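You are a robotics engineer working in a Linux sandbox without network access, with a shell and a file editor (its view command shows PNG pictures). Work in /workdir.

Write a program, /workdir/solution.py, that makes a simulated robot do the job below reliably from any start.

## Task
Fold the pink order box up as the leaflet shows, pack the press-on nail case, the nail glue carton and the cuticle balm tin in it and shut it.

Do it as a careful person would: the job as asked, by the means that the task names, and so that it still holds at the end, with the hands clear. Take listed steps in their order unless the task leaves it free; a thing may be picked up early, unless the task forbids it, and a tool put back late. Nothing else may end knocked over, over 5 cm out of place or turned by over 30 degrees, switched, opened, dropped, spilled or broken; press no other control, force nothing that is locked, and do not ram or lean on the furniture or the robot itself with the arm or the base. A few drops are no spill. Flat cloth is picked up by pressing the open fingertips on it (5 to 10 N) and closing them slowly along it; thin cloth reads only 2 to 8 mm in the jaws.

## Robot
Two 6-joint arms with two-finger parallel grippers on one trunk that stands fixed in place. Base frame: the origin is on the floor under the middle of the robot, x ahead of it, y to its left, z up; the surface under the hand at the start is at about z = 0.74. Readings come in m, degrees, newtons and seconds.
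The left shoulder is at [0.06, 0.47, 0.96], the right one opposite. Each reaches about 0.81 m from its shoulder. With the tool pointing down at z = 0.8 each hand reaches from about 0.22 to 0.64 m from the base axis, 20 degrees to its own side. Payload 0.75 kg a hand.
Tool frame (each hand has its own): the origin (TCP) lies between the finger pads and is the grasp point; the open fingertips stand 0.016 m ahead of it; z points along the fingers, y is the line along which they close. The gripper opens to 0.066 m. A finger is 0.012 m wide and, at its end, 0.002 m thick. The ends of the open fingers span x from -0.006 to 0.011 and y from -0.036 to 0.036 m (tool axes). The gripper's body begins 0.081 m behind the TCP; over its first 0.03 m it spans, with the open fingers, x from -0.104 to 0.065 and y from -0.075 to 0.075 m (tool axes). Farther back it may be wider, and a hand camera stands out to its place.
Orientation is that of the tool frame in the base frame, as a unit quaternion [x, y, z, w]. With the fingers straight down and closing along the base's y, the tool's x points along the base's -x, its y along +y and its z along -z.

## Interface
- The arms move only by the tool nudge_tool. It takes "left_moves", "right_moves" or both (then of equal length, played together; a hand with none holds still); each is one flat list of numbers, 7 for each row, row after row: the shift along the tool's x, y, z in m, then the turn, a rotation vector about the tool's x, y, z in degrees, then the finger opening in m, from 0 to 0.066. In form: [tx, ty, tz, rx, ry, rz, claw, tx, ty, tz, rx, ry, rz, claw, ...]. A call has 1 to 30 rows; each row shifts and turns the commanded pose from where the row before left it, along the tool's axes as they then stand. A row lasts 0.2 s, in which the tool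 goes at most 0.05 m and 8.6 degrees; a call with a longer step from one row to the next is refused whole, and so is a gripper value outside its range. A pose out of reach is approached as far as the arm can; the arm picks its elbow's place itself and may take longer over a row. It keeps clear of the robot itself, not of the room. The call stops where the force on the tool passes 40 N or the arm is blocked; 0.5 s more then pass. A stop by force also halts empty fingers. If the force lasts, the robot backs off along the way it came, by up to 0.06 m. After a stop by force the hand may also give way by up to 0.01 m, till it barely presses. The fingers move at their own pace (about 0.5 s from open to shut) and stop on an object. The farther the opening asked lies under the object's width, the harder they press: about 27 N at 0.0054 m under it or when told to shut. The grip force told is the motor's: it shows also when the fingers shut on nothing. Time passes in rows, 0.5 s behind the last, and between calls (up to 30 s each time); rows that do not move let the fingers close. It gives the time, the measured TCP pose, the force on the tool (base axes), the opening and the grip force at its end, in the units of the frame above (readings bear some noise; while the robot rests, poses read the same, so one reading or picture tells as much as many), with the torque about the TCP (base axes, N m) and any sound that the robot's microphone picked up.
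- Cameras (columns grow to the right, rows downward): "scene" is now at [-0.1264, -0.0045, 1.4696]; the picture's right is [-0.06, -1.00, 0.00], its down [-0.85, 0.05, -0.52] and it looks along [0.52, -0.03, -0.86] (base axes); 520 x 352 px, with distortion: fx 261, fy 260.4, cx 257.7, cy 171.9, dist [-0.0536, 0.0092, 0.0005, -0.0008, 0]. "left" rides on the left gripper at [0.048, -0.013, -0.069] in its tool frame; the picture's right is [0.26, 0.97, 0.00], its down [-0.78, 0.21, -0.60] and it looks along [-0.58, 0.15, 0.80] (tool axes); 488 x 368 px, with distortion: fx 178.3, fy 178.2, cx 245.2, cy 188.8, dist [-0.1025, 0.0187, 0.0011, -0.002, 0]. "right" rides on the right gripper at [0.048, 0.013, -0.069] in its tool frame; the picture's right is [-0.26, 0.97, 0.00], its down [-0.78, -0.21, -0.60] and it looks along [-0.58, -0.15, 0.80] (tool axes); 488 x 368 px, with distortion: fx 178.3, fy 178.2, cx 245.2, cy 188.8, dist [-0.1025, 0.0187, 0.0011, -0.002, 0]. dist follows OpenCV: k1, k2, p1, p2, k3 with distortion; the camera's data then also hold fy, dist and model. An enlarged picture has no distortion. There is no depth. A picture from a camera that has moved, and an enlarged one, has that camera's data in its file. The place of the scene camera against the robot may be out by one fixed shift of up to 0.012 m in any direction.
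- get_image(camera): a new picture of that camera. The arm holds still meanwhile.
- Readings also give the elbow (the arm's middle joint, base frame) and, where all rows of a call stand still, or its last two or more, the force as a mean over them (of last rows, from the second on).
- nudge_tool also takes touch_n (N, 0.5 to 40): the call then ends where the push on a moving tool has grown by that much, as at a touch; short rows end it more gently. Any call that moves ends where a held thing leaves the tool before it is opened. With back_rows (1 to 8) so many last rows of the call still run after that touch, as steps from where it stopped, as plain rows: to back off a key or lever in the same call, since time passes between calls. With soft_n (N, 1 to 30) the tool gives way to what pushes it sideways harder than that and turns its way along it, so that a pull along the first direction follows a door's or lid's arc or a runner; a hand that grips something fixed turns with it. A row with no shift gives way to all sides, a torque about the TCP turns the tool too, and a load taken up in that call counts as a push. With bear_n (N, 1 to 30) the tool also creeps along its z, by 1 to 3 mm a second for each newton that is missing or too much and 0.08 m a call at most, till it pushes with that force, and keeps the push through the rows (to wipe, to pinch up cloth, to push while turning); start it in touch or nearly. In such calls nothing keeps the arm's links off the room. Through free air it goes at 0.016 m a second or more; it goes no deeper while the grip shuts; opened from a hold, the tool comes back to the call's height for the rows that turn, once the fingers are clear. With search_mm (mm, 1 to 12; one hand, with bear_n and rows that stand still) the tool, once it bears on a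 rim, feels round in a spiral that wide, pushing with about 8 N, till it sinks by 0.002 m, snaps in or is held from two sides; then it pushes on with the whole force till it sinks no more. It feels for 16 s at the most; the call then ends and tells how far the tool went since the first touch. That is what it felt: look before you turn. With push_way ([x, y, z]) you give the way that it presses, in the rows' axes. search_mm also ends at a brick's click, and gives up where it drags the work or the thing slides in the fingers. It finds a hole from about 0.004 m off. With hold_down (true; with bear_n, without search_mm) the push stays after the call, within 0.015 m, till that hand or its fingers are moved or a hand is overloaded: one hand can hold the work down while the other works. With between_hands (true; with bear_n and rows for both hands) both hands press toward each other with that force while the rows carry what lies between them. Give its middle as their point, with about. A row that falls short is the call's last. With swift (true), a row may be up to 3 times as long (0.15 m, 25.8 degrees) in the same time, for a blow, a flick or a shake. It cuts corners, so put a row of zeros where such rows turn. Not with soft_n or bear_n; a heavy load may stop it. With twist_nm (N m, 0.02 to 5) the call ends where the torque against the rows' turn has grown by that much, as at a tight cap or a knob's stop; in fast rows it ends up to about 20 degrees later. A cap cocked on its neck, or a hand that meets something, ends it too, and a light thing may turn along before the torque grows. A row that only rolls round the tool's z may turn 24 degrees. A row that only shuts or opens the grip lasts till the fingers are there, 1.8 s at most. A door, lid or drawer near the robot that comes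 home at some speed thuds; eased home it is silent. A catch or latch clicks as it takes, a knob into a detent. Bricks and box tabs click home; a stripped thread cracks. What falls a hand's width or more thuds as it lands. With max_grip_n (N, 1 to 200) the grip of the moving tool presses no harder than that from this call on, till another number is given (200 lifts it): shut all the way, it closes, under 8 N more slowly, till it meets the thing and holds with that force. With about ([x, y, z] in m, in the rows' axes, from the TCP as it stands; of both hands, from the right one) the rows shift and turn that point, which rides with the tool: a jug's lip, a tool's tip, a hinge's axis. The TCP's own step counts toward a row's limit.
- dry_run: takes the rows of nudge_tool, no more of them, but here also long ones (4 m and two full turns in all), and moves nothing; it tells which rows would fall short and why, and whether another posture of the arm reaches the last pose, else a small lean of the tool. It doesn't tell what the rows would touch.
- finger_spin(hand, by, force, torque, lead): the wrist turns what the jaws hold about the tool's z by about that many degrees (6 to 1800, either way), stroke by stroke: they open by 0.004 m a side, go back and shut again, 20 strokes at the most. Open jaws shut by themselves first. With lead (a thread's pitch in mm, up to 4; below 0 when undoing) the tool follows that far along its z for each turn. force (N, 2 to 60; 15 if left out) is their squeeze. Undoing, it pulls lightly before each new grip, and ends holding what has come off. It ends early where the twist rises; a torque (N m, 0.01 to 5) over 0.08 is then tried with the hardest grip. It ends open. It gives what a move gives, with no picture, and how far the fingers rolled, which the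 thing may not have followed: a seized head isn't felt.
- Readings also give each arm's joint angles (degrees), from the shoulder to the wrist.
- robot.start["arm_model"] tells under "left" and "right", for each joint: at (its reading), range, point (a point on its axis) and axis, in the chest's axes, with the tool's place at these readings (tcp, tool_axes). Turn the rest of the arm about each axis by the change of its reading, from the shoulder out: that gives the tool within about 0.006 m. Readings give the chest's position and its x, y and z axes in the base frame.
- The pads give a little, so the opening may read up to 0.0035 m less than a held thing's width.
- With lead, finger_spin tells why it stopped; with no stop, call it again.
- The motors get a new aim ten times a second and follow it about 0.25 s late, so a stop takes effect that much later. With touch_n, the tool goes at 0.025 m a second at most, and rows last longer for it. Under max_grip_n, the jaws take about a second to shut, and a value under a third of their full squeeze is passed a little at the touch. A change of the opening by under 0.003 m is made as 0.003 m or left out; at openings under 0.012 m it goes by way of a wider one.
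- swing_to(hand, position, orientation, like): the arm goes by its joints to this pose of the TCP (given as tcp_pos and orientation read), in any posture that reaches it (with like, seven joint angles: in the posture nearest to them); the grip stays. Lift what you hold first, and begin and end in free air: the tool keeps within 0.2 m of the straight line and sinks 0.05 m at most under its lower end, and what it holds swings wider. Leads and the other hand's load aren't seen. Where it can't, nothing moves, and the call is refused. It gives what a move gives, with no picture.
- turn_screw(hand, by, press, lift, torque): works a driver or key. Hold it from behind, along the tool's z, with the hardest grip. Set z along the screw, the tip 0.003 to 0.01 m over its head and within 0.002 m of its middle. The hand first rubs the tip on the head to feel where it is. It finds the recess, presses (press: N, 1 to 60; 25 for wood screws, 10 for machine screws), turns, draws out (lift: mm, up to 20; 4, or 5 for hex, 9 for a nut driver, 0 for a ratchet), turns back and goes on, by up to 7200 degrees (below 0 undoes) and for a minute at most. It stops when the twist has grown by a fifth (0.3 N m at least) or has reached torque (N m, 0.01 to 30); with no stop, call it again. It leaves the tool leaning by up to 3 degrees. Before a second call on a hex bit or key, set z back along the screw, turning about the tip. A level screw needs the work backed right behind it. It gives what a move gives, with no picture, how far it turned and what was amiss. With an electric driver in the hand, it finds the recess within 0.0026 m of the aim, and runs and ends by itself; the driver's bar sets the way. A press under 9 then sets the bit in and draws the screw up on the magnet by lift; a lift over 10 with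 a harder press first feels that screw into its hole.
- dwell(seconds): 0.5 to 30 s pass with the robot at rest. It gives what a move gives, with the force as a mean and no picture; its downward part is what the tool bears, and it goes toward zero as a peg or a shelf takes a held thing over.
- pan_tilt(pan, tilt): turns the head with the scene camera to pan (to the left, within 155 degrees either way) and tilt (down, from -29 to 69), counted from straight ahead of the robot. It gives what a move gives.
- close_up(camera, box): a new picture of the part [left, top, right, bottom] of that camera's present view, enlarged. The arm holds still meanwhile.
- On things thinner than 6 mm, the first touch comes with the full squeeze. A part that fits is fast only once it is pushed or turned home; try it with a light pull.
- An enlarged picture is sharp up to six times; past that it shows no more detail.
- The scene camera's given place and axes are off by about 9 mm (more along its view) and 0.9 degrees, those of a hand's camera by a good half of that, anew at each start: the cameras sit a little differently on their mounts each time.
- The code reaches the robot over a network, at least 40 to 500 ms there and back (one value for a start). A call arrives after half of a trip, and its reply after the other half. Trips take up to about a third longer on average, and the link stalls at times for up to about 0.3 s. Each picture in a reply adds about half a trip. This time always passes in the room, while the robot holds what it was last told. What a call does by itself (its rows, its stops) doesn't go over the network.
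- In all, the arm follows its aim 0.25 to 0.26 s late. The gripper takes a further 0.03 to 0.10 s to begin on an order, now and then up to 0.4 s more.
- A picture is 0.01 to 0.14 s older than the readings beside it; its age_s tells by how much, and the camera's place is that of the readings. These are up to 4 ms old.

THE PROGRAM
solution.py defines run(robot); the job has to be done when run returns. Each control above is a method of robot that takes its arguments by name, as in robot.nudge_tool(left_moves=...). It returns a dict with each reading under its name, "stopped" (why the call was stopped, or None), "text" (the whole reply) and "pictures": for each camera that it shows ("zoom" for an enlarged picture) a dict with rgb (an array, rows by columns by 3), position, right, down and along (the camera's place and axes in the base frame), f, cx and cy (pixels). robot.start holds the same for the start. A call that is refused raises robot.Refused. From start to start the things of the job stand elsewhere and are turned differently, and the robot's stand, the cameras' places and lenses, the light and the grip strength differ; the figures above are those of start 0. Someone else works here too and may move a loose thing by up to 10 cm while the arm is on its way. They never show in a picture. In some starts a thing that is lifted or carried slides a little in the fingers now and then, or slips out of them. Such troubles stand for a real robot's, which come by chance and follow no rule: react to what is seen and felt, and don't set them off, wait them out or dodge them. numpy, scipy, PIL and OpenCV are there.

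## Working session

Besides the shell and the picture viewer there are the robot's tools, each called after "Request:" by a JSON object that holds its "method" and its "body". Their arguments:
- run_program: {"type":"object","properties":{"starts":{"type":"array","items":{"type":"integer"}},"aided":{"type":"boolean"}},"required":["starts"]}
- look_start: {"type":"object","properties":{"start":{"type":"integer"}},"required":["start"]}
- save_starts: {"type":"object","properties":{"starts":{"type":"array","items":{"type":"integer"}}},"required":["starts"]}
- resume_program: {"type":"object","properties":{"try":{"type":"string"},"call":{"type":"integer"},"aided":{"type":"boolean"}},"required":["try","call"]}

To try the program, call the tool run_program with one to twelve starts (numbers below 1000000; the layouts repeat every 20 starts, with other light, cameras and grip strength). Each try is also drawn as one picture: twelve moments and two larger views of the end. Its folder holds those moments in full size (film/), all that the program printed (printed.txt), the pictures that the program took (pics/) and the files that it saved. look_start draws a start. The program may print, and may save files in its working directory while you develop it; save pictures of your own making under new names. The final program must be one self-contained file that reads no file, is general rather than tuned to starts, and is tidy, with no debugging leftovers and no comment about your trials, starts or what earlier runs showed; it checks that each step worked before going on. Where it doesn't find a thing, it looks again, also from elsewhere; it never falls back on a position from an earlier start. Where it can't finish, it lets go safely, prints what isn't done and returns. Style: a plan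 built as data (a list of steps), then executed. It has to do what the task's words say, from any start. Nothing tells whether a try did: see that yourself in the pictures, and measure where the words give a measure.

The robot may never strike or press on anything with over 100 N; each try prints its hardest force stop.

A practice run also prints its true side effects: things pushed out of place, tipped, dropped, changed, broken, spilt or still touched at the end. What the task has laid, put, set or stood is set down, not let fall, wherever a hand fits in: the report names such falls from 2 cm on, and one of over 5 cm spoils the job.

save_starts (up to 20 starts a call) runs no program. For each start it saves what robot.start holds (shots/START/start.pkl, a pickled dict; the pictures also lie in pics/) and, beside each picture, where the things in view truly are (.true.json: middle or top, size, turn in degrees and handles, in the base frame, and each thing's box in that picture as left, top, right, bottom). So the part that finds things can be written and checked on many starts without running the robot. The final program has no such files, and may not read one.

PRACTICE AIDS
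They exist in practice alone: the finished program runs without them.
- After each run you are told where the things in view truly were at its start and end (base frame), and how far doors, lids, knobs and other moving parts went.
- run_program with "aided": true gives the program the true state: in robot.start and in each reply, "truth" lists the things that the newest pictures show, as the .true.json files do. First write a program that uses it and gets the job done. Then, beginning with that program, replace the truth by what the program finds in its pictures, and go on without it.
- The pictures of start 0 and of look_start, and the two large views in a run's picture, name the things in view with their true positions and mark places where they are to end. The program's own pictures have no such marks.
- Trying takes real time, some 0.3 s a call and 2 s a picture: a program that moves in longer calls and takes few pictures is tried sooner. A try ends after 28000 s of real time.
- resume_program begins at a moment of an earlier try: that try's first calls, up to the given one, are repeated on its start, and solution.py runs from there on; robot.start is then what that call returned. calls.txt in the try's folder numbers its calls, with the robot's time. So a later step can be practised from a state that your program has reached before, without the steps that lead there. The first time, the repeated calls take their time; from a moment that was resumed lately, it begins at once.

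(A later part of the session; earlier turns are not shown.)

```bash
cd /workdir && cat runs/064_start5/printed.txt | cut -c1-260
```

```text
   work (0, 0) [ 36. 117.]
gap 1.8
   SEE 535 scene box [0.321, -0.109, 0.741] -158.0 tilt 0; lid flap 102.9; inner wall 97.5; front wall 89.4; wall top 81.6; lid 25.4; left side 88.8; right front ear 89.6; left back ear 90.2; right side 90.3; left lid wing 88.9; right lid wing 88.6
   SEE 538 scene lid flap 58.8; lid 34.1; back wall 42.8; right back ear 89.9
   SEE 541 scene lid 28.6; back wall 24.1
   moved [-0.1  0. ] -0.0 now [ 314.5 -108.5 -157.9]
CHECKPOINT flap call 541
   work (0, 0) [22. 42.]
   # 543 ['left hand out of reach, approached as far as the arm can: row 3 (row 3: the arm would meet the other arm; short by 0.006 m and 0.0 degrees)']
   top hold (-25, 60, 38, 315) slack,other,walls,plate [20. 25. 25. 73.]
   # 544 ['left hand out of reach, approached as far as the arm can: row 1 (row 1: the arm would meet the other arm; short by 0.028 m and 6.0 degrees)']
   # 545 ['left hand out of reach, approached as far as the arm can: row 1 (row 1: the arm would meet the other arm; short by 0.025 m and 8.0 degrees)']
   # 546 ['left hand out of reach, approached as far as the arm can: row 1 (row 1: the arm would meet the other arm; short by 0.024 m and 8.0 degrees)']
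  hold err [0. 0. 0.] rot [0. 0. 0.] F [-3. 13. -3.] gap 0.0
a err [-0.  -0.6  0.3] gap 66.0 0.1
   SEE 554 scene box [0.299, -0.053, 0.743] -158.0 tilt 1; lid 30.7; back wall 31.2
b err [-11.8  24.6   2.2] gap 64.19999999999999 0.0
   SEE 556 scene box [0.288, -0.023, 0.741] -155.0 tilt 0; lid 32.5; back wall 33.9
   # 557 ['left hand out of reach, approached as far as the arm can: row 1 (row 1: the arm would meet the other arm; short by 0.015 m and 2.0 degrees)']
   # 558 ['left hand out of reach, approached as far as the arm can: row 1 (row 1: the arm would meet the other arm; short by 0.042 m and 2.0 degrees)']
   # 559 ['left hand out of reach, approached as far as the arm can: row 1 (row 1: the arm would meet the other arm; short by 0.043 m and 6.0 degrees)']
Traceback (most recent call last):
  File "solution.py", line 1413, in run
    tuck(job,'right')
    ~~~~^^^^^^^^^^^^^
  File "solution.py", line 1401, in tuck
    if hold: job.rig.move(g, [a.target], push=[0, 0, 0]); job.rig.move(g, [a.target @ pose([0, 0, -60])]); away(job, g)
                                                                                                           ~~~~^^^^^^^^
  File "solution.py", line 1051, in away
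    def away(job, h): job.hop(h, PARK[h], 66.); job.rig.anchor(h)
                                                ~~~~~~~~~~~~~~^^^
  File "solution.py", line 197, in anchor
    self.read(self.robot.swing_to(hand=name, position=list(T[:3, 3] / 1000), orientation=list(Rotation.from_matrix(T[:3, :3]).as_quat())))
              ~~~~~~~~~~~~~~~~~~~^^^^^^^^^^^^^^^^^^^^^^^^^^^^^^^^^^^^^^^^^^^^^^^^^^^^^^^^^^^^^^^^^^^^^^^^^^^^^^^^^^^^^^^^^^^^^^^^^^^^^^^^
  File "solution.py", line 885, in call
    r = f(**kw); self.n += 1
Refused: it found no way there; nothing moved
```

View /workdir/runs/064_start5/film.png

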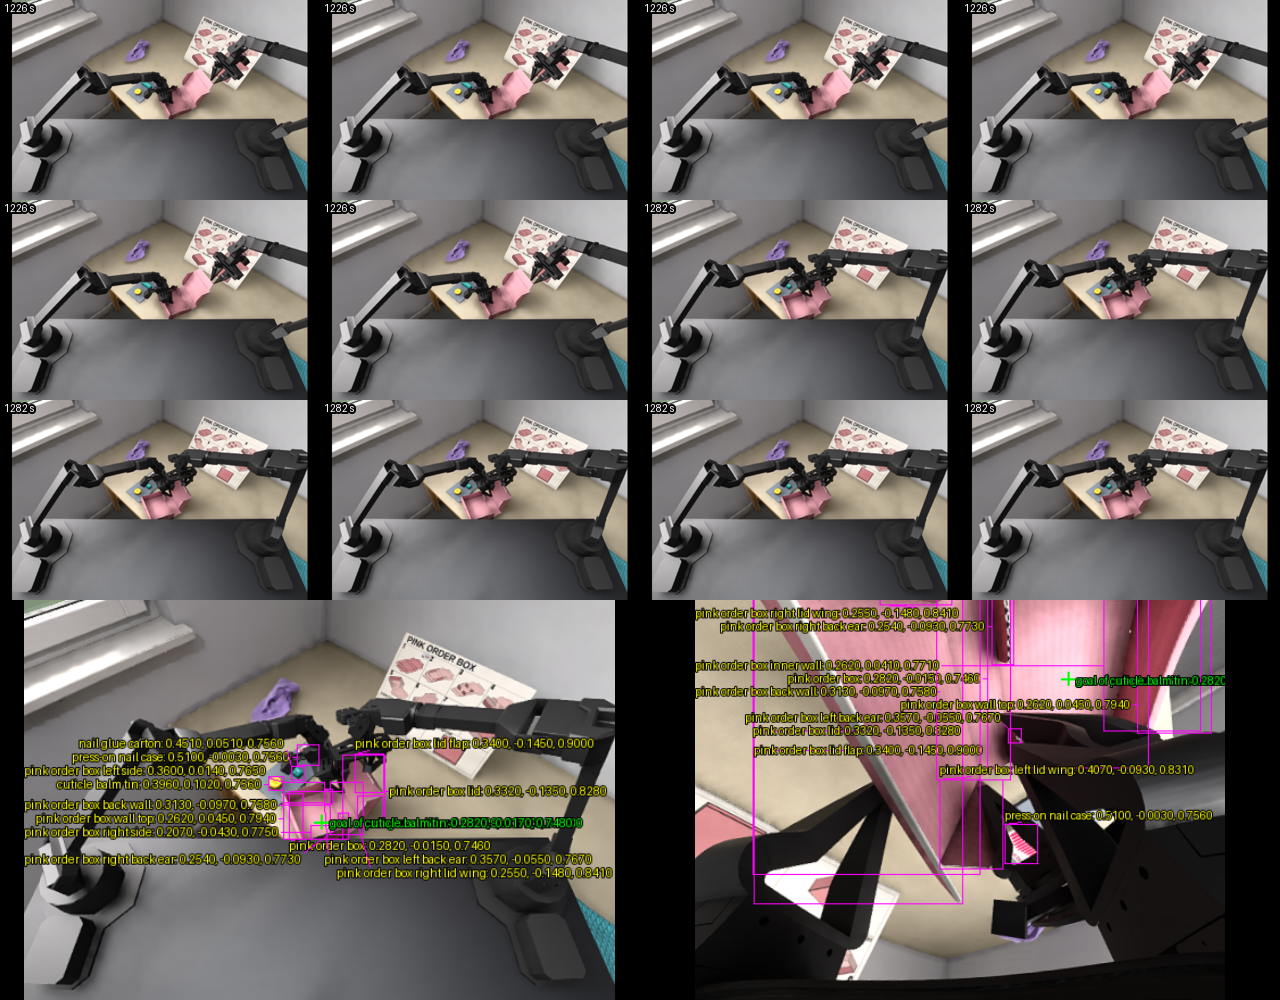

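```bash
cd /workdir && cat dev/core.py dev/moves.py dev/space.py dev/job.py
```

```text
import copy
import re

import cv2
import numpy as np
from scipy.ndimage import map_coordinates
from scipy.optimize import least_squares
from scipy.spatial.transform import Rotation

# Lengths are in millimetres and angles in degrees; only the calls to the robot use metres.
TABLE_Z = 740.0
OPEN = 66.0
HANDS = ("left", "right")


class Trouble(Exception):
    """A step could not be done."""


# ---------------------------------------------------------------- geometry

def rot_x(a):
    c, s = np.cos(np.radians(a)), np.sin(np.radians(a))
    return np.array([[1, 0, 0], [0, c, -s], [0, s, c]])


def rot_y(a):
    c, s = np.cos(np.radians(a)), np.sin(np.radians(a))
    return np.array([[c, 0, s], [0, 1, 0], [-s, 0, c]])


def rot_z(a):
    c, s = np.cos(np.radians(a)), np.sin(np.radians(a))
    return np.array([[c, -s, 0], [s, c, 0], [0, 0, 1]])


def rot_vec(v):
    return cv2.Rodrigues(np.radians(np.asarray(v, float)))[0]


def turn_of(R):
    return Rotation.from_matrix(R).as_rotvec(degrees=True)


def pose(p=(0, 0, 0), R=np.eye(3)):
    T = np.eye(4)
    T[:3, :3], T[:3, 3] = R, p
    return T


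def inverse(T):
    return pose(-T[:3, :3].T @ T[:3, 3], T[:3, :3].T)


def carry(T, points):
    """The points as moved by T, or by each of an array of motions."""
    return np.asarray(points, float) @ np.swapaxes(T[..., :3, :3], -1, -2) + (T[:3, 3] if T.ndim == 2 else T[..., None, :3, 3])


def nudged(T, x):
    """T shifted by x[:3] and turned by x[3:], both in its own axes."""
    return T @ pose(x[:3], rot_vec(x[3:6]))


def blend(A, B, t):
    return pose(A[:3, 3] * (1 - t) + B[:3, 3] * t, A[:3, :3] @ rot_vec(t * turn_of(A[:3, :3].T @ B[:3, :3])))


def wrap(a):
    return (a + 180.0) % 360.0 - 180.0


def aim(azimuth, tilt, spin=0.0):
    """Fingers leaning by tilt toward azimuth; at spin 0 the jaws close level and the hand camera is below."""
    return rot_z(azimuth) @ rot_y(180 - tilt) @ rot_z(spin)


# ---------------------------------------------------------------- arms

UPPER_ARM, ELBOW_SET, FOREARM, WRIST_TO_TCP = np.hypot(60.0, 300.0), np.degrees(np.arctan2(60, 300)), 300.0, 199.7
JOINT_LAG = np.array([0.12, 0.55, 0.42, 0.2, 0.17, 0.13])
JOINT_SAG = np.array([0.0, 0.9, 0.45, 0.0, 0.0, 0.0])
JOINT_SPRING = np.array([65.0, 265.0, 227.0, 60.0, 60.0, 30.0])  # N m a radian
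CAMERA_MOUNT = {"left": pose([47.8, -12.7, -69.3], rot_vec([-31.16, -23.98, 72.44])),
                "right": pose([47.8, 12.7, -69.3], rot_vec([-25.67, -33.40, 100.81]))}


class Arm:
    """One arm: its kinematics, the errors of its joint readings and the pose it was last told."""

    def __init__(self, name):
        self.name = name
        self.shoulder = np.array([60.0, 470.0 if name == "left" else -470.0, 960.0])
        self.offset = np.zeros(6)
        self.mount = CAMERA_MOUNT[name]
        self.sag = JOINT_SAG.copy()
        self.lead = np.zeros(6)
        self.push, self.tip = np.zeros(3), np.array([4.0, 0, 15])
        self.q = self.goal = self.told = None
        self.opening = self.gap = OPEN
        self.force = np.zeros(3)

    def links(self, q):
        base = rot_z(q[0])
        elbow = self.shoulder + base @ rot_y(q[1] + ELBOW_SET)[:, 2] * UPPER_ARM
        fore = base @ rot_y(q[1] + q[2])
        wrist = elbow + fore[:, 2] * FOREARM
        R = fore @ rot_z(q[3]) @ rot_y(q[4]) @ rot_z(q[5])
        return elbow, wrist, pose(wrist + R[:, 2] * WRIST_TO_TCP, R)

    def fk(self, q):
        return self.links(q)[2]

    def ik(self, T):
        """Joint angles for one pose or for an array of poses."""
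        x, y, z = np.moveaxis(T[..., :3, 3] - T[..., :3, 2] * WRIST_TO_TCP - self.shoulder, -1, 0)
        bend = np.arccos(np.clip((x * x + y * y + z * z - UPPER_ARM ** 2 - FOREARM ** 2) / (2 * UPPER_ARM * FOREARM), -1, 1))
        up = np.arctan2(np.hypot(x, y), z) - np.arctan2(FOREARM * np.sin(bend), UPPER_ARM + FOREARM * np.cos(bend))
        turn, slope = np.arctan2(y, x)[..., None], (up + bend)[..., None]
        out = np.cos(turn) * T[..., 0, :3] + np.sin(turn) * T[..., 1, :3]
        v = np.cos(turn) * T[..., 1, :3] - np.sin(turn) * T[..., 0, :3]
        u, w = np.cos(slope) * out - np.sin(slope) * T[..., 2, :3], np.sin(slope) * out + np.cos(slope) * T[..., 2, :3]
        q = [turn[..., 0], up, bend, np.arctan2(v[..., 2], u[..., 2]), np.arccos(np.clip(w[..., 2], -1, 1)), np.arctan2(w[..., 1], -w[..., 0])]
        return np.degrees(np.stack(q, -1)) + [0, -ELBOW_SET, ELBOW_SET, 0, 0, 0]

    def wind_up(self, q, push):
        """How far beyond q the joints have to be told to go for the fingertips to press with that force."""
        if not np.any(push):
            return np.zeros(6)
        return np.degrees(self.levers(q) @ push / JOINT_SPRING)

    def levers(self, q):
        """Metres that the fingertip goes for a radian of each joint."""
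        tips = [carry(self.fk(q + e), self.tip) for e in np.vstack([np.zeros(6), 0.01 * np.eye(6)])]
        return (np.array(tips[1:]) - tips[0]) / 1000 / np.radians(0.01)

    def give(self, way):
        """Millimetres that the fingertip yields that way for each newton."""
        return 1000 * np.sum((self.levers(self.goal) @ way) ** 2 / JOINT_SPRING)

    def command(self, q, opening, push):
        """The pose to tell the arm next, so that it comes to q and presses with that force."""
        self.lead = np.clip(self.lead + 8 * (q - self.goal), -JOINT_LAG, JOINT_LAG)
        self.goal, self.opening, self.push = q, opening, push
        self.told = self.fk(q - self.sag + self.lead + self.wind_up(q, push))
        return self.told

    def joints_for(self, T):
        """The readings at which the tool truly is at T."""
        return self.ik(T) - self.offset

    @staticmethod
    def slack(q):
        """Degrees left to the nearest joint limit or awkward posture."""
        q = np.moveaxis(q, -1, 0)
        return np.min([68 - q[1], q[1] + 60, (q[2] - 24) / 2, 160 - q[2], 120 - abs(q[3]), q[4] - 12, 122 - q[4], 170 - abs(q[5])], 0)

    @property
    def tool(self):
        """Where the tool truly is."""
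        return self.fk(self.q + self.offset)

    @property
    def target(self):
        """Where the tool was last meant to be."""
        return self.fk(self.goal + self.offset)


class Rig:
    """Both arms, moved in joint space with their friction and sag made up for."""

    def __init__(self, robot):
        self.robot = robot
        self.arms = {name: Arm(name) for name in HANDS}
        self.read(robot.start)
        for arm in self.arms.values():
            self.forget_command(arm)

    def read(self, reply):
        self.reply = reply
        for name, arm in self.arms.items():
            R = Rotation.from_quat(reply[name + "_orientation"]).as_matrix()
            arm.read_pose = pose(np.array(reply[name + "_tcp_pos"]) * 1000, R)
            arm.q = arm.ik(arm.read_pose)
            arm.gap = reply[name + "_opening"] * 1000
            arm.force = np.array(reply[name + "_force"])
            arm.moment = np.array(reply[name + "_moment"])

    @staticmethod
    def forget_command(arm, sunk=False):
        arm.told, arm.goal, arm.lead, arm.push = arm.fk(arm.q - 0.7 * sunk * JOINT_SAG * [0, 1, 0.2, 0, 0, 0]), arm.q.copy(), np.zeros(6), np.zeros(3)

    def anchor(self, name):
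        """In free air: give the arm its goal as an absolute pose, so that what it was told is known again."""
        arm = self.arms[name]
        T = arm.fk(arm.goal)
        self.read(self.robot.swing_to(hand=name, position=list(T[:3, 3] / 1000), orientation=list(Rotation.from_matrix(T[:3, :3]).as_quat())))
        arm.told, arm.lead, arm.sag, arm.push = T, np.zeros(6), JOINT_SAG.copy(), np.zeros(3)

    def send(self, tracks, **options):
        """One call with a row for each (joints, opening, push); a step that is too long is taken in parts."""
        poses = {name: [self.arms[name].told] + [self.arms[name].command(*row) for row in track] for name, track in tracks.items()}
        moves = {name: [] for name in tracks}
        for k in range(len(next(iter(tracks.values())))):
            for name, track in tracks.items():
                step = inverse(poses[name][k]) @ poses[name][k + 1]
                moves[name] += [*(step[:3, 3] / 1000), *turn_of(step[:3, :3]), track[k][1] / 1000]
        self.read(self.robot.nudge_tool(**{name + "_moves": [float(x) for x in rows] for name, rows in moves.items()}, **options))
        return self.reply["stopped"] or ("short" in self.reply["text"] and "out of reach")

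    def play(self, tracks, rest=0, **options):
        """Run {hand: [(joints, opening, push), ...]}, one row for each; tells whether all rows ran."""
        count = max(len(track) for track in tracks.values()) + rest
        tracks = {name: list(track) + [track[-1]] * (count - len(track)) for name, track in tracks.items()}
        first = stops = 0
        while first < count:
            why = self.send({name: track[first:first + 30] for name, track in tracks.items()}, **options)
            if not why:
                first += 30
                continue
            stops += 1
            if "left the tool" not in why or stops > 5:
                for arm in self.arms.values():
                    self.forget_command(arm)
                return False
            first += int(re.search(r"row (\d+)", why + " row 1").group(1)) - 1
            rejoin = {}
            for name, arm in self.arms.items():
                q, opening, push = tracks[name][first] if name in tracks else (arm.goal, arm.opening, arm.push)
                self.forget_command(arm, sunk=push[2] > -10)
                rejoin[name] = [(arm.q + (q - arm.q) * t, opening, push * t) for t in (1 / 3, 2 / 3, 1)]
            self.send(rejoin, **options)
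            first += 1
        return True

    def track(self, name, waypoints, speed=150.0, by_joints=False):
        """Rows that lead through the waypoints (true pose, opening, push) at about that speed (mm a second)."""
        arm = self.arms[name]
        track, A, (qa, opening, push) = [], arm.target, (arm.goal, arm.opening, arm.push)
        for B, new_opening, new_push in waypoints:
            qb = arm.joints_for(B)
            if arm.slack(qb) < -2:
                raise Trouble(f"the {name} hand cannot reach {B[:3, 3].round()}")
            needs = [np.linalg.norm(B[:3, 3] - A[:3, 3]) / (0.2 * speed), np.linalg.norm(turn_of(A[:3, :3].T @ B[:3, :3])) / (5 if by_joints else 6),
                     np.linalg.norm(new_push - push) / 3, by_joints * np.max(np.abs(qb - qa) / [3, 3, 4, 5, 5, 6]) * 150 / speed]
            count = int(np.ceil(max(needs) + 1e-6))
            for t in np.arange(1, count + 1) / count:
                q = qa + (qb - qa) * t if by_joints else arm.joints_for(blend(A, B, t))
                track.append((q, opening + (new_opening - opening) * t, push + (new_push - push) * t))
            A, qa, opening, push = B, qb, new_opening, new_push
        return track

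    def move(self, name, poses, opening=None, speed=150.0, by_joints=False, push=None, rest=0, **options):
        arm = self.arms[name]
        arm.opening = arm.opening if opening is None else opening
        push = arm.push if push is None else np.asarray(push, float)
        return self.play({name: self.track(name, [(T, arm.opening, push) for T in poses], speed, by_joints)}, rest, **options)

    def dwell(self, seconds):
        while seconds >= 0.5:
            self.read(self.robot.dwell(seconds=min(seconds, 30)))
            seconds -= 30

    def grip(self, name, opening, rest=4, **options):
        arm = self.arms[name]
        self.play({name: [(arm.goal, opening, arm.push)]}, rest, **options)
        return arm.gap

    def settle(self, name, tolerance=1.0, tries=4):
        """In free air: trim the command until the tool is where it was meant to be."""
        arm = self.arms[name]
        for _ in range(tries):
            if np.linalg.norm(arm.tool[:3, 3] - arm.target[:3, 3]) < tolerance:
                break
            miss = np.clip(arm.goal - arm.q, -2, 2)
            lead = np.clip(arm.lead + 12 * miss, -JOINT_LAG, JOINT_LAG)
            arm.sag -= 0.8 * miss * (lead * arm.lead > 0)
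            arm.lead = lead
            self.play({name: [(arm.goal, arm.opening, arm.push)]}, rest=1)
# ---------------------------------------------------------------- a hand at work

UP = np.array([0.0, 0.0, 1.0])
HOLD_FORCE = 18.0


def cos(a):
    return np.cos(np.radians(a))


def sin(a):
    return np.sin(np.radians(a))


def jaws(heading, roll=0.0, pitch=0.0):
    """Fingers down, closing along the heading; roll lifts the finger on the heading's side."""
    return rot_z(heading) @ rot_y(-roll) @ rot_x(pitch) @ np.array([[0, 1, 0], [1, 0, 0], [0, 0, -1.0]])


def rear_tip(R, opening, flip):
    """In the tool's axes: the lowest point of the tip of the finger that is not on the heading's side."""
    return np.array([4 - np.clip(R[2, 0] * 100, -5, 5), (opening / 2 + 0.6) * (1 if flip else -1), 15.5])


def tool_pose(point, R, opening, flip):
    R = R @ rot_z(180 * flip)
    return pose(point - R @ rear_tip(R, opening, flip), R)


class Hand:
    """An arm that works on the box. A waypoint is (fingertip, jaws, opening[, push]), all in the box's axes."""

    def __init__(self, job, name, flip, holder=None):
        self.job, self.rig, self.name, self.arm, self.flip, self.holder = job, job.rig, name, job.rig.arms[name], flip, holder

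    def pose(self, waypoint):
        return self.job.box @ tool_pose(*waypoint[:3], self.flip)

    @property
    def tip(self):
        T = inverse(self.job.box) @ self.arm.tool
        return carry(T, rear_tip(T, self.arm.gap, self.flip))

    def hop(self, waypoint):
        self.job.hop(self.name, self.pose(waypoint), waypoint[2])

    def go(self, waypoints, speed=60.0, rest=0, extra=np.zeros(3), settle=False):
        """Through the waypoints; the holding hand meanwhile takes up half of the sideways push."""
        axes, arm = self.job.box[:3, :3], self.arm
        arm.tip = rear_tip(np.eye(3), waypoints[0][2], self.flip)
        pushes = [axes @ w[3] if len(w) > 3 else np.zeros(3) for w in waypoints]
        track = self.rig.track(self.name, [(self.pose(w), w[2], push + axes @ extra) for w, push in zip(waypoints, pushes)], speed)
        tracks = {self.name: track}
        if self.holder:
            other = self.rig.arms[self.holder]
            goal = other.brace - 0.5 * pushes[-1] * [1, 1, 0]
            tracks[self.holder] = [(other.goal, other.opening, other.push + (goal - other.push) * (k + 1) / len(track)) for k in range(len(track))]
        if not self.rig.play(tracks, rest):
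            raise Trouble(f"the {self.name} hand was stopped")
        if settle:
            self.rig.settle(self.name)

    def follow(self, waypoints, most=14.0):
        """Along the waypoints against a load: the push is raised until the fingertip keeps up."""
        extra = 0.0
        self.go(waypoints[:1], rest=1)
        for before, waypoint in zip(waypoints, waypoints[1:]):
            way = (waypoint[0] - before[0]) / np.linalg.norm(waypoint[0] - before[0])
            for _ in range(4):
                self.go([waypoint], speed=30, extra=extra * way)
                miss = waypoint[0] - self.tip
                if DEBUG: print('      ', waypoint[0].round(), 'lag %.1f' % (miss @ way), 'extra %.1f' % extra, 'off', -miss.round(1), 'grip', self.rig.reply[self.name + '_grasp_force'], 'F %.0f' % np.linalg.norm(self.arm.force))
                if np.linalg.norm(miss) > 20:
                    raise Trouble(f"the {self.name} finger slipped or stuck")
                extra = np.clip(extra + 0.7 * (miss @ way) / self.arm.give(self.job.box[:3, :3] @ way), -6, most)
                if miss @ way < (1 if waypoint is waypoints[-1] else 4):
                    break


class Crease:
    """A panel that lies flat, seen in the plane across its crease."""

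    def __init__(self, at, heading, length, stiffness):
        self.heading, self.length, self.stiffness = heading, length, stiffness
        self.out, self.at = rot_z(heading)[:, 0], np.array([*at, CARD / 2])

    def along(self, angle):
        return self.out * cos(angle) + UP * sin(angle)

    def across(self, angle):
        return self.along(angle + 90)

    def torque(self, angle):
        return self.stiffness * min(angle, 8.4 + 0.4 * angle)

    def jaws(self, pitch, roll=2.4):
        return jaws(self.heading + 180, roll, pitch)

    def beside(self, pitch, height=0.0):
        """The finger on the table, just outside the edge."""
        return self.at + (self.length + 7) * self.out + (height - 1.3) * UP, self.jaws(pitch), OPEN

    def on_edge(self, pitch, angle, squeeze):
        point = self.at + (self.length + 0.6) * self.along(angle) - 1.2 * self.across(angle)
        return point, self.jaws(pitch), 58.0, self.torque(angle) / self.length * self.across(angle) - squeeze * self.along(0.8 * angle)

    def behind(self, pitch, angle, overlap=10.0):
        """The finger outside the panel, reaching that far below its edge."""
        roll = np.interp(angle, [20, 70], [2.4, 10])
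        lean = min(roll + 5.7, 90 - angle)
        edge = self.at + self.length * self.along(angle) - 2 * self.across(angle)
        point = edge - min(overlap, (edge[2] - 1.5) / max(cos(lean), 0.1)) * self.along(90 - lean)
        lever = np.interp(angle, [60, 85], [self.length, self.length - overlap])
        push = self.torque(angle) / lever * self.across(angle) - np.interp(angle, [30, 60], [4, 1]) * self.along(angle)
        return point, self.jaws(pitch, roll), float(np.interp(angle, [45, 90], [58, 36])), push

    def moved(self, by):
        other = copy.copy(self)
        other.at = self.at + by
        return other

    def lift(self, hand, pitch, top=42, squeeze=11.0):
        """Raise the edge by friction until the crease takes a set; returns the crease where it was felt to be."""
        hand.go([self.beside(pitch, 8)], settle=True)
        hand.go([(*self.beside(pitch), -6 * UP)], speed=30, rest=1)
        felt = self.moved((hand.tip - self.beside(pitch)[0])[2] * UP)
        point, R, opening, push = felt.on_edge(pitch, 0, squeeze)
        hand.go([(point, R, opening, push - 2 * UP)], speed=30, rest=3)
        felt = felt.moved(np.clip((hand.tip - point) @ self.out, -6, 6) * self.out)
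        hand.follow([felt.on_edge(pitch, angle, squeeze) for angle in np.linspace(0, top, 7)])
        hand.go([felt.on_edge(pitch, share * top, 3) for share in (0.8, 0.6)] + [(felt.at + (self.length + 8) * self.along(0.45 * top), R, OPEN)])
        return felt

    def sweep(self, hand, pitch, first, top, wait):
        """Push the raised panel over to the top angle, keep it there and let it come back."""
        hand.go([self.beside(pitch, 2.5) if first < 22 else self.behind(pitch, first - 14)[:3]], settle=True)
        hand.follow([self.behind(pitch, angle) for angle in np.linspace(first, top, int((top - first) / 10) + 2)])
        hand.rig.dwell(wait)
        if DEBUG: peek(hand.job, hand.name)
        back = [(*self.behind(pitch, angle)[:2], 36.0) for angle in np.arange(top - 10, 0.6 * top - 30, -10)]
        hand.go(back + [(back[-1][0] + 10 * self.out + 60 * UP, *back[-1][1:])])
# ---------------------------------------------------------------- room for the hands

PLATE_X, PLATE_TOP = 180.0, 836.0
TIP = np.array([4.0, 0.0, 15.5])


def hand_blocks(opening):
    """The gripper as blocks [(low, high) along x, y, z] in its own axes."""
    blocks = [((-30, 26), (-75, 75), (-100, -76)), ((-28, 26), (-28, 28), (-225, -100)), ((-114, -60), (-22, 22), (-138, -95)),
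              ((-60, -28), (-14, 14), (-135, -112)), ((26, 66), (-24, 24), (-90, -68))]
    for xs, thick, zs in (((-4, 11), 5, (4, 15.5)), ((-10, 15), 12, (-15, 4)), ((-20, 18), 21, (-45, -15)), ((-25, 22), 26, (-81, -45))):
        blocks += [(xs, (opening / 2, opening / 2 + thick), zs), (xs, (-opening / 2 - thick, -opening / 2), zs)]
    return np.array(blocks, float)


def hand_points(opening, step=45.0):
    """Points on the edges of the gripper's blocks."""
    points = []
    for block in hand_blocks(opening):
        ticks = [np.linspace(low, high, 2 + int((high - low) / step)) for low, high in block]
        points += [(x, y, z) for x in ticks[0] for y in ticks[1] for z in ticks[2]]
    return np.array(points)


def block_gap(points, block):
    """Distance of each point from a block; negative inside."""
    d = np.abs(points - block.mean(1)) - np.ptp(block, axis=1) / 2
    return np.linalg.norm(np.maximum(d, 0), axis=-1) + np.minimum(d.max(-1), 0)


def _shut_hand_field():
    grid = np.stack(np.meshgrid(*(np.arange(low, low + 330, 4.0) for low in FIELD_CORNER), indexing="ij"), -1)
    return np.min([block_gap(grid, block) for block in hand_blocks(0.0)], 0).astype(np.float32)


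FIELD_CORNER = np.array([-180.0, -164.0, -270.0])
SHUT_HAND_FIELD = _shut_hand_field()


def shut_hand_gap(poses, points):
    """For each pose of a shut hand, its distance from the nearest of the points."""
    poses, points = poses.astype(np.float32), np.asarray(points, np.float32)
    local = (points - poses[:, None, :3, 3]) @ poses[:, :3, :3]
    cell = np.clip((local - FIELD_CORNER.astype(np.float32)) / 4 + 0.5, 0, len(SHUT_HAND_FIELD) - 1).astype(np.int16)
    return SHUT_HAND_FIELD[cell[..., 0], cell[..., 1], cell[..., 2]].min(1)


def plate_gap(points):
    """Distance of the nearest point from the robot's own plate."""
    return np.min(np.maximum(points[..., 0] - PLATE_X, points[..., 2] - PLATE_TOP), -1)
# ---------------------------------------------------------------- the job

PARK = {"left": pose([300, 400, 1010], aim(0, 0)), "right": pose([290, -400, 1020], aim(0, 0))}
CRUISE_Z = 900.0


class Job:
    def __init__(self, robot):
        self.rig = Rig(robot)
        self.place = None
        self.angles = dict.fromkeys(CREASES, 0.0)
        self.scene_fix = np.zeros(6)

    @property
    def box(self):
        return on_table(*self.place)

    def scene(self, box=None):
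        robot = self.rig.robot
        reply = robot.get_image(camera="scene") if box is None else robot.close_up(camera="scene", box=[int(v) for v in box])
        picture = Picture(next(iter(reply["pictures"].values())))
        picture.camera = nudged(picture.given, self.scene_fix)
        return picture

    def zoom_on(self, points, margin=6):
        uv = self.overview.project(points)[0]
        size = np.array(self.overview.rgb.shape[1::-1])
        span = min(1.0, np.max((np.ptp(uv, axis=0) + 2 * margin) / size))
        half = max(span, 1 / 6) * size / 2
        middle = np.clip((uv.min(0) + uv.max(0)) / 2, half, size - half)
        return self.scene(np.round(np.r_[middle - half, middle + half]))

    def hand_picture(self, name):
        arm = self.rig.arms[name]
        picture = Picture(self.rig.robot.get_image(camera=name)["pictures"][name])
        picture.camera = arm.tool @ arm.mount
        return picture

    def park(self, name):
        arm = self.rig.arms[name]
        self.rig.move(name, [PARK[name]], OPEN, speed=220, by_joints=True)

    def find_blank(self):
        for name in HANDS:
            self.park(name)
            self.rig.read(self.rig.robot.swing_to(hand=name, position=list(PARK[name][:3, 3] / 1000), orientation=[0, 1, 0, 0]))
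            arm = self.rig.arms[name]
            arm.told, arm.goal, arm.lead = PARK[name], arm.ik(PARK[name]), np.zeros(6)
        self.rig.robot.pan_tilt(pan=0, tilt=56)
        self.overview = self.scene()
        self.place, share = find_flat_blank(self.overview)

    def survey_poses(self, name, count=6):
        """Poses over the blank that tell most about the arm's errors."""
        arm, rng = self.rig.arms[name], np.random.default_rng(0)
        lens = Picture(self.rig.robot.start["pictures"][name])
        points = carry(self.box, FLAT_POINTS[::3])
        choices = []
        for _ in range(6000):
            q = np.r_[0, 0, 0, rng.uniform(-50, 50), rng.uniform(25, 110), rng.uniform(-130, 130)]
            wrist = carry(self.box, rng.uniform([-300, -300, 150], [300, 200, 340]))
            q[:3] = arm.ik(pose(wrist + [0, 0, WRIST_TO_TCP]))[:3]
            T = arm.fk(q)
            hand = carry(T, hand_points(OPEN))
            if arm.slack(q) < 4 or hand[:, 2].min() < TABLE_Z + 60 or plate_gap(hand) < 35 or T[2, 2] > -0.5:
                continue
            if carry(inverse(self.box), hand)[:, 1].max() > 230:
                continue
            uv, seen = lens.project(points, T @ arm.mount)
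            seen &= (uv[:, 1] < 0.5 * lens.rgb.shape[0]) | (np.abs(uv[:, 0] - lens.centre[0]) < 50)
            if seen.mean() > 0.45 and np.linalg.norm(T[:3, 3] - self.box[:3, 3]) < 260:
                J = [inverse(T) @ arm.fk(q + e) for e in np.eye(6)]
                J = np.array([np.r_[d[:3, 3], 3 * turn_of(d[:3, :3])] for d in J]).T
                J = np.hstack([J, np.eye(6)[:, 3:] * 3, np.vstack([T[:2, :3].T, np.zeros((3, 2))])])
                choices.append((q, seen.mean() * J.T @ J))
            if len(choices) == 150:
                break
        known, chosen = np.eye(11), []
        for _ in range(min(count, len(choices))):
            q, gain = choices.pop(int(np.argmax([np.linalg.slogdet(known + gain)[1] for _, gain in choices])))
            known = known + gain
            chosen.append(q)
        return [arm.fk(q) for q in sorted(chosen, key=lambda q: q[5])]

    def hop(self, name, T, opening=None, height=CRUISE_Z):
        arm = self.rig.arms[name]
        qa, qb = arm.goal + arm.offset, arm.ik(T)
        way = []
        for t in (0.25, 0.5, 0.75):
            M = arm.fk(qa + (qb - qa) * t)
            M[2, 3] += max(0, TABLE_Z + 70 - carry(M, hand_points(OPEN))[:, 2].min())
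            way.append(M if arm.slack(arm.joints_for(M)) > 0 else arm.fk(qa + (qb - qa) * t))
        return self.rig.move(name, way + [T], opening, speed=220, by_joints=True, rest=2)

    def calibrate(self):
        close = self.zoom_on(carry(self.box, FLAT_POINTS))
        scene_views = [(close, place_camera(close, self.place))]
        hand_views = []
        for name in HANDS:
            arm = self.rig.arms[name]
            for k, T in enumerate(self.survey_poses(name)):
                self.hop(name, T, (OPEN, 45.0)[k % 2])
                self.rig.read(self.rig.robot.dwell(seconds=1.0))
                picture = self.hand_picture(name)
                hand_views.append((name, arm.q, arm.gap, picture, place_camera(picture, self.place)))
            self.hop(name, PARK[name], OPEN)
        place = self.place
        for reach in (0, 5, 2):
            views = [(name, q, picture, edges, finger_edges(picture, self.rig.arms[name].mount, gap, reach or 20) if reach else (np.zeros((0, 3)), np.zeros((0, 2)), np.zeros((0, 2))))
                     for name, q, gap, picture, edges in hand_views]
            self.place, self.scene_fix, play, misses = calibrate(self.rig.arms, place, scene_views, views)
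            print('cal', reach, self.place, self.scene_fix, np.array(misses))
            for arm in self.rig.arms.values(): print('   ', arm.offset, arm.mount[:3, 3], turn_of(inverse(CAMERA_MOUNT[arm.name])[:3, :3] @ arm.mount[:3, :3]))
        print([(len(v[3][0]), len(v[4][0])) for v in views]); print('play rms', play.std(0))
        self.overview.camera = nudged(self.overview.given, self.scene_fix)
```

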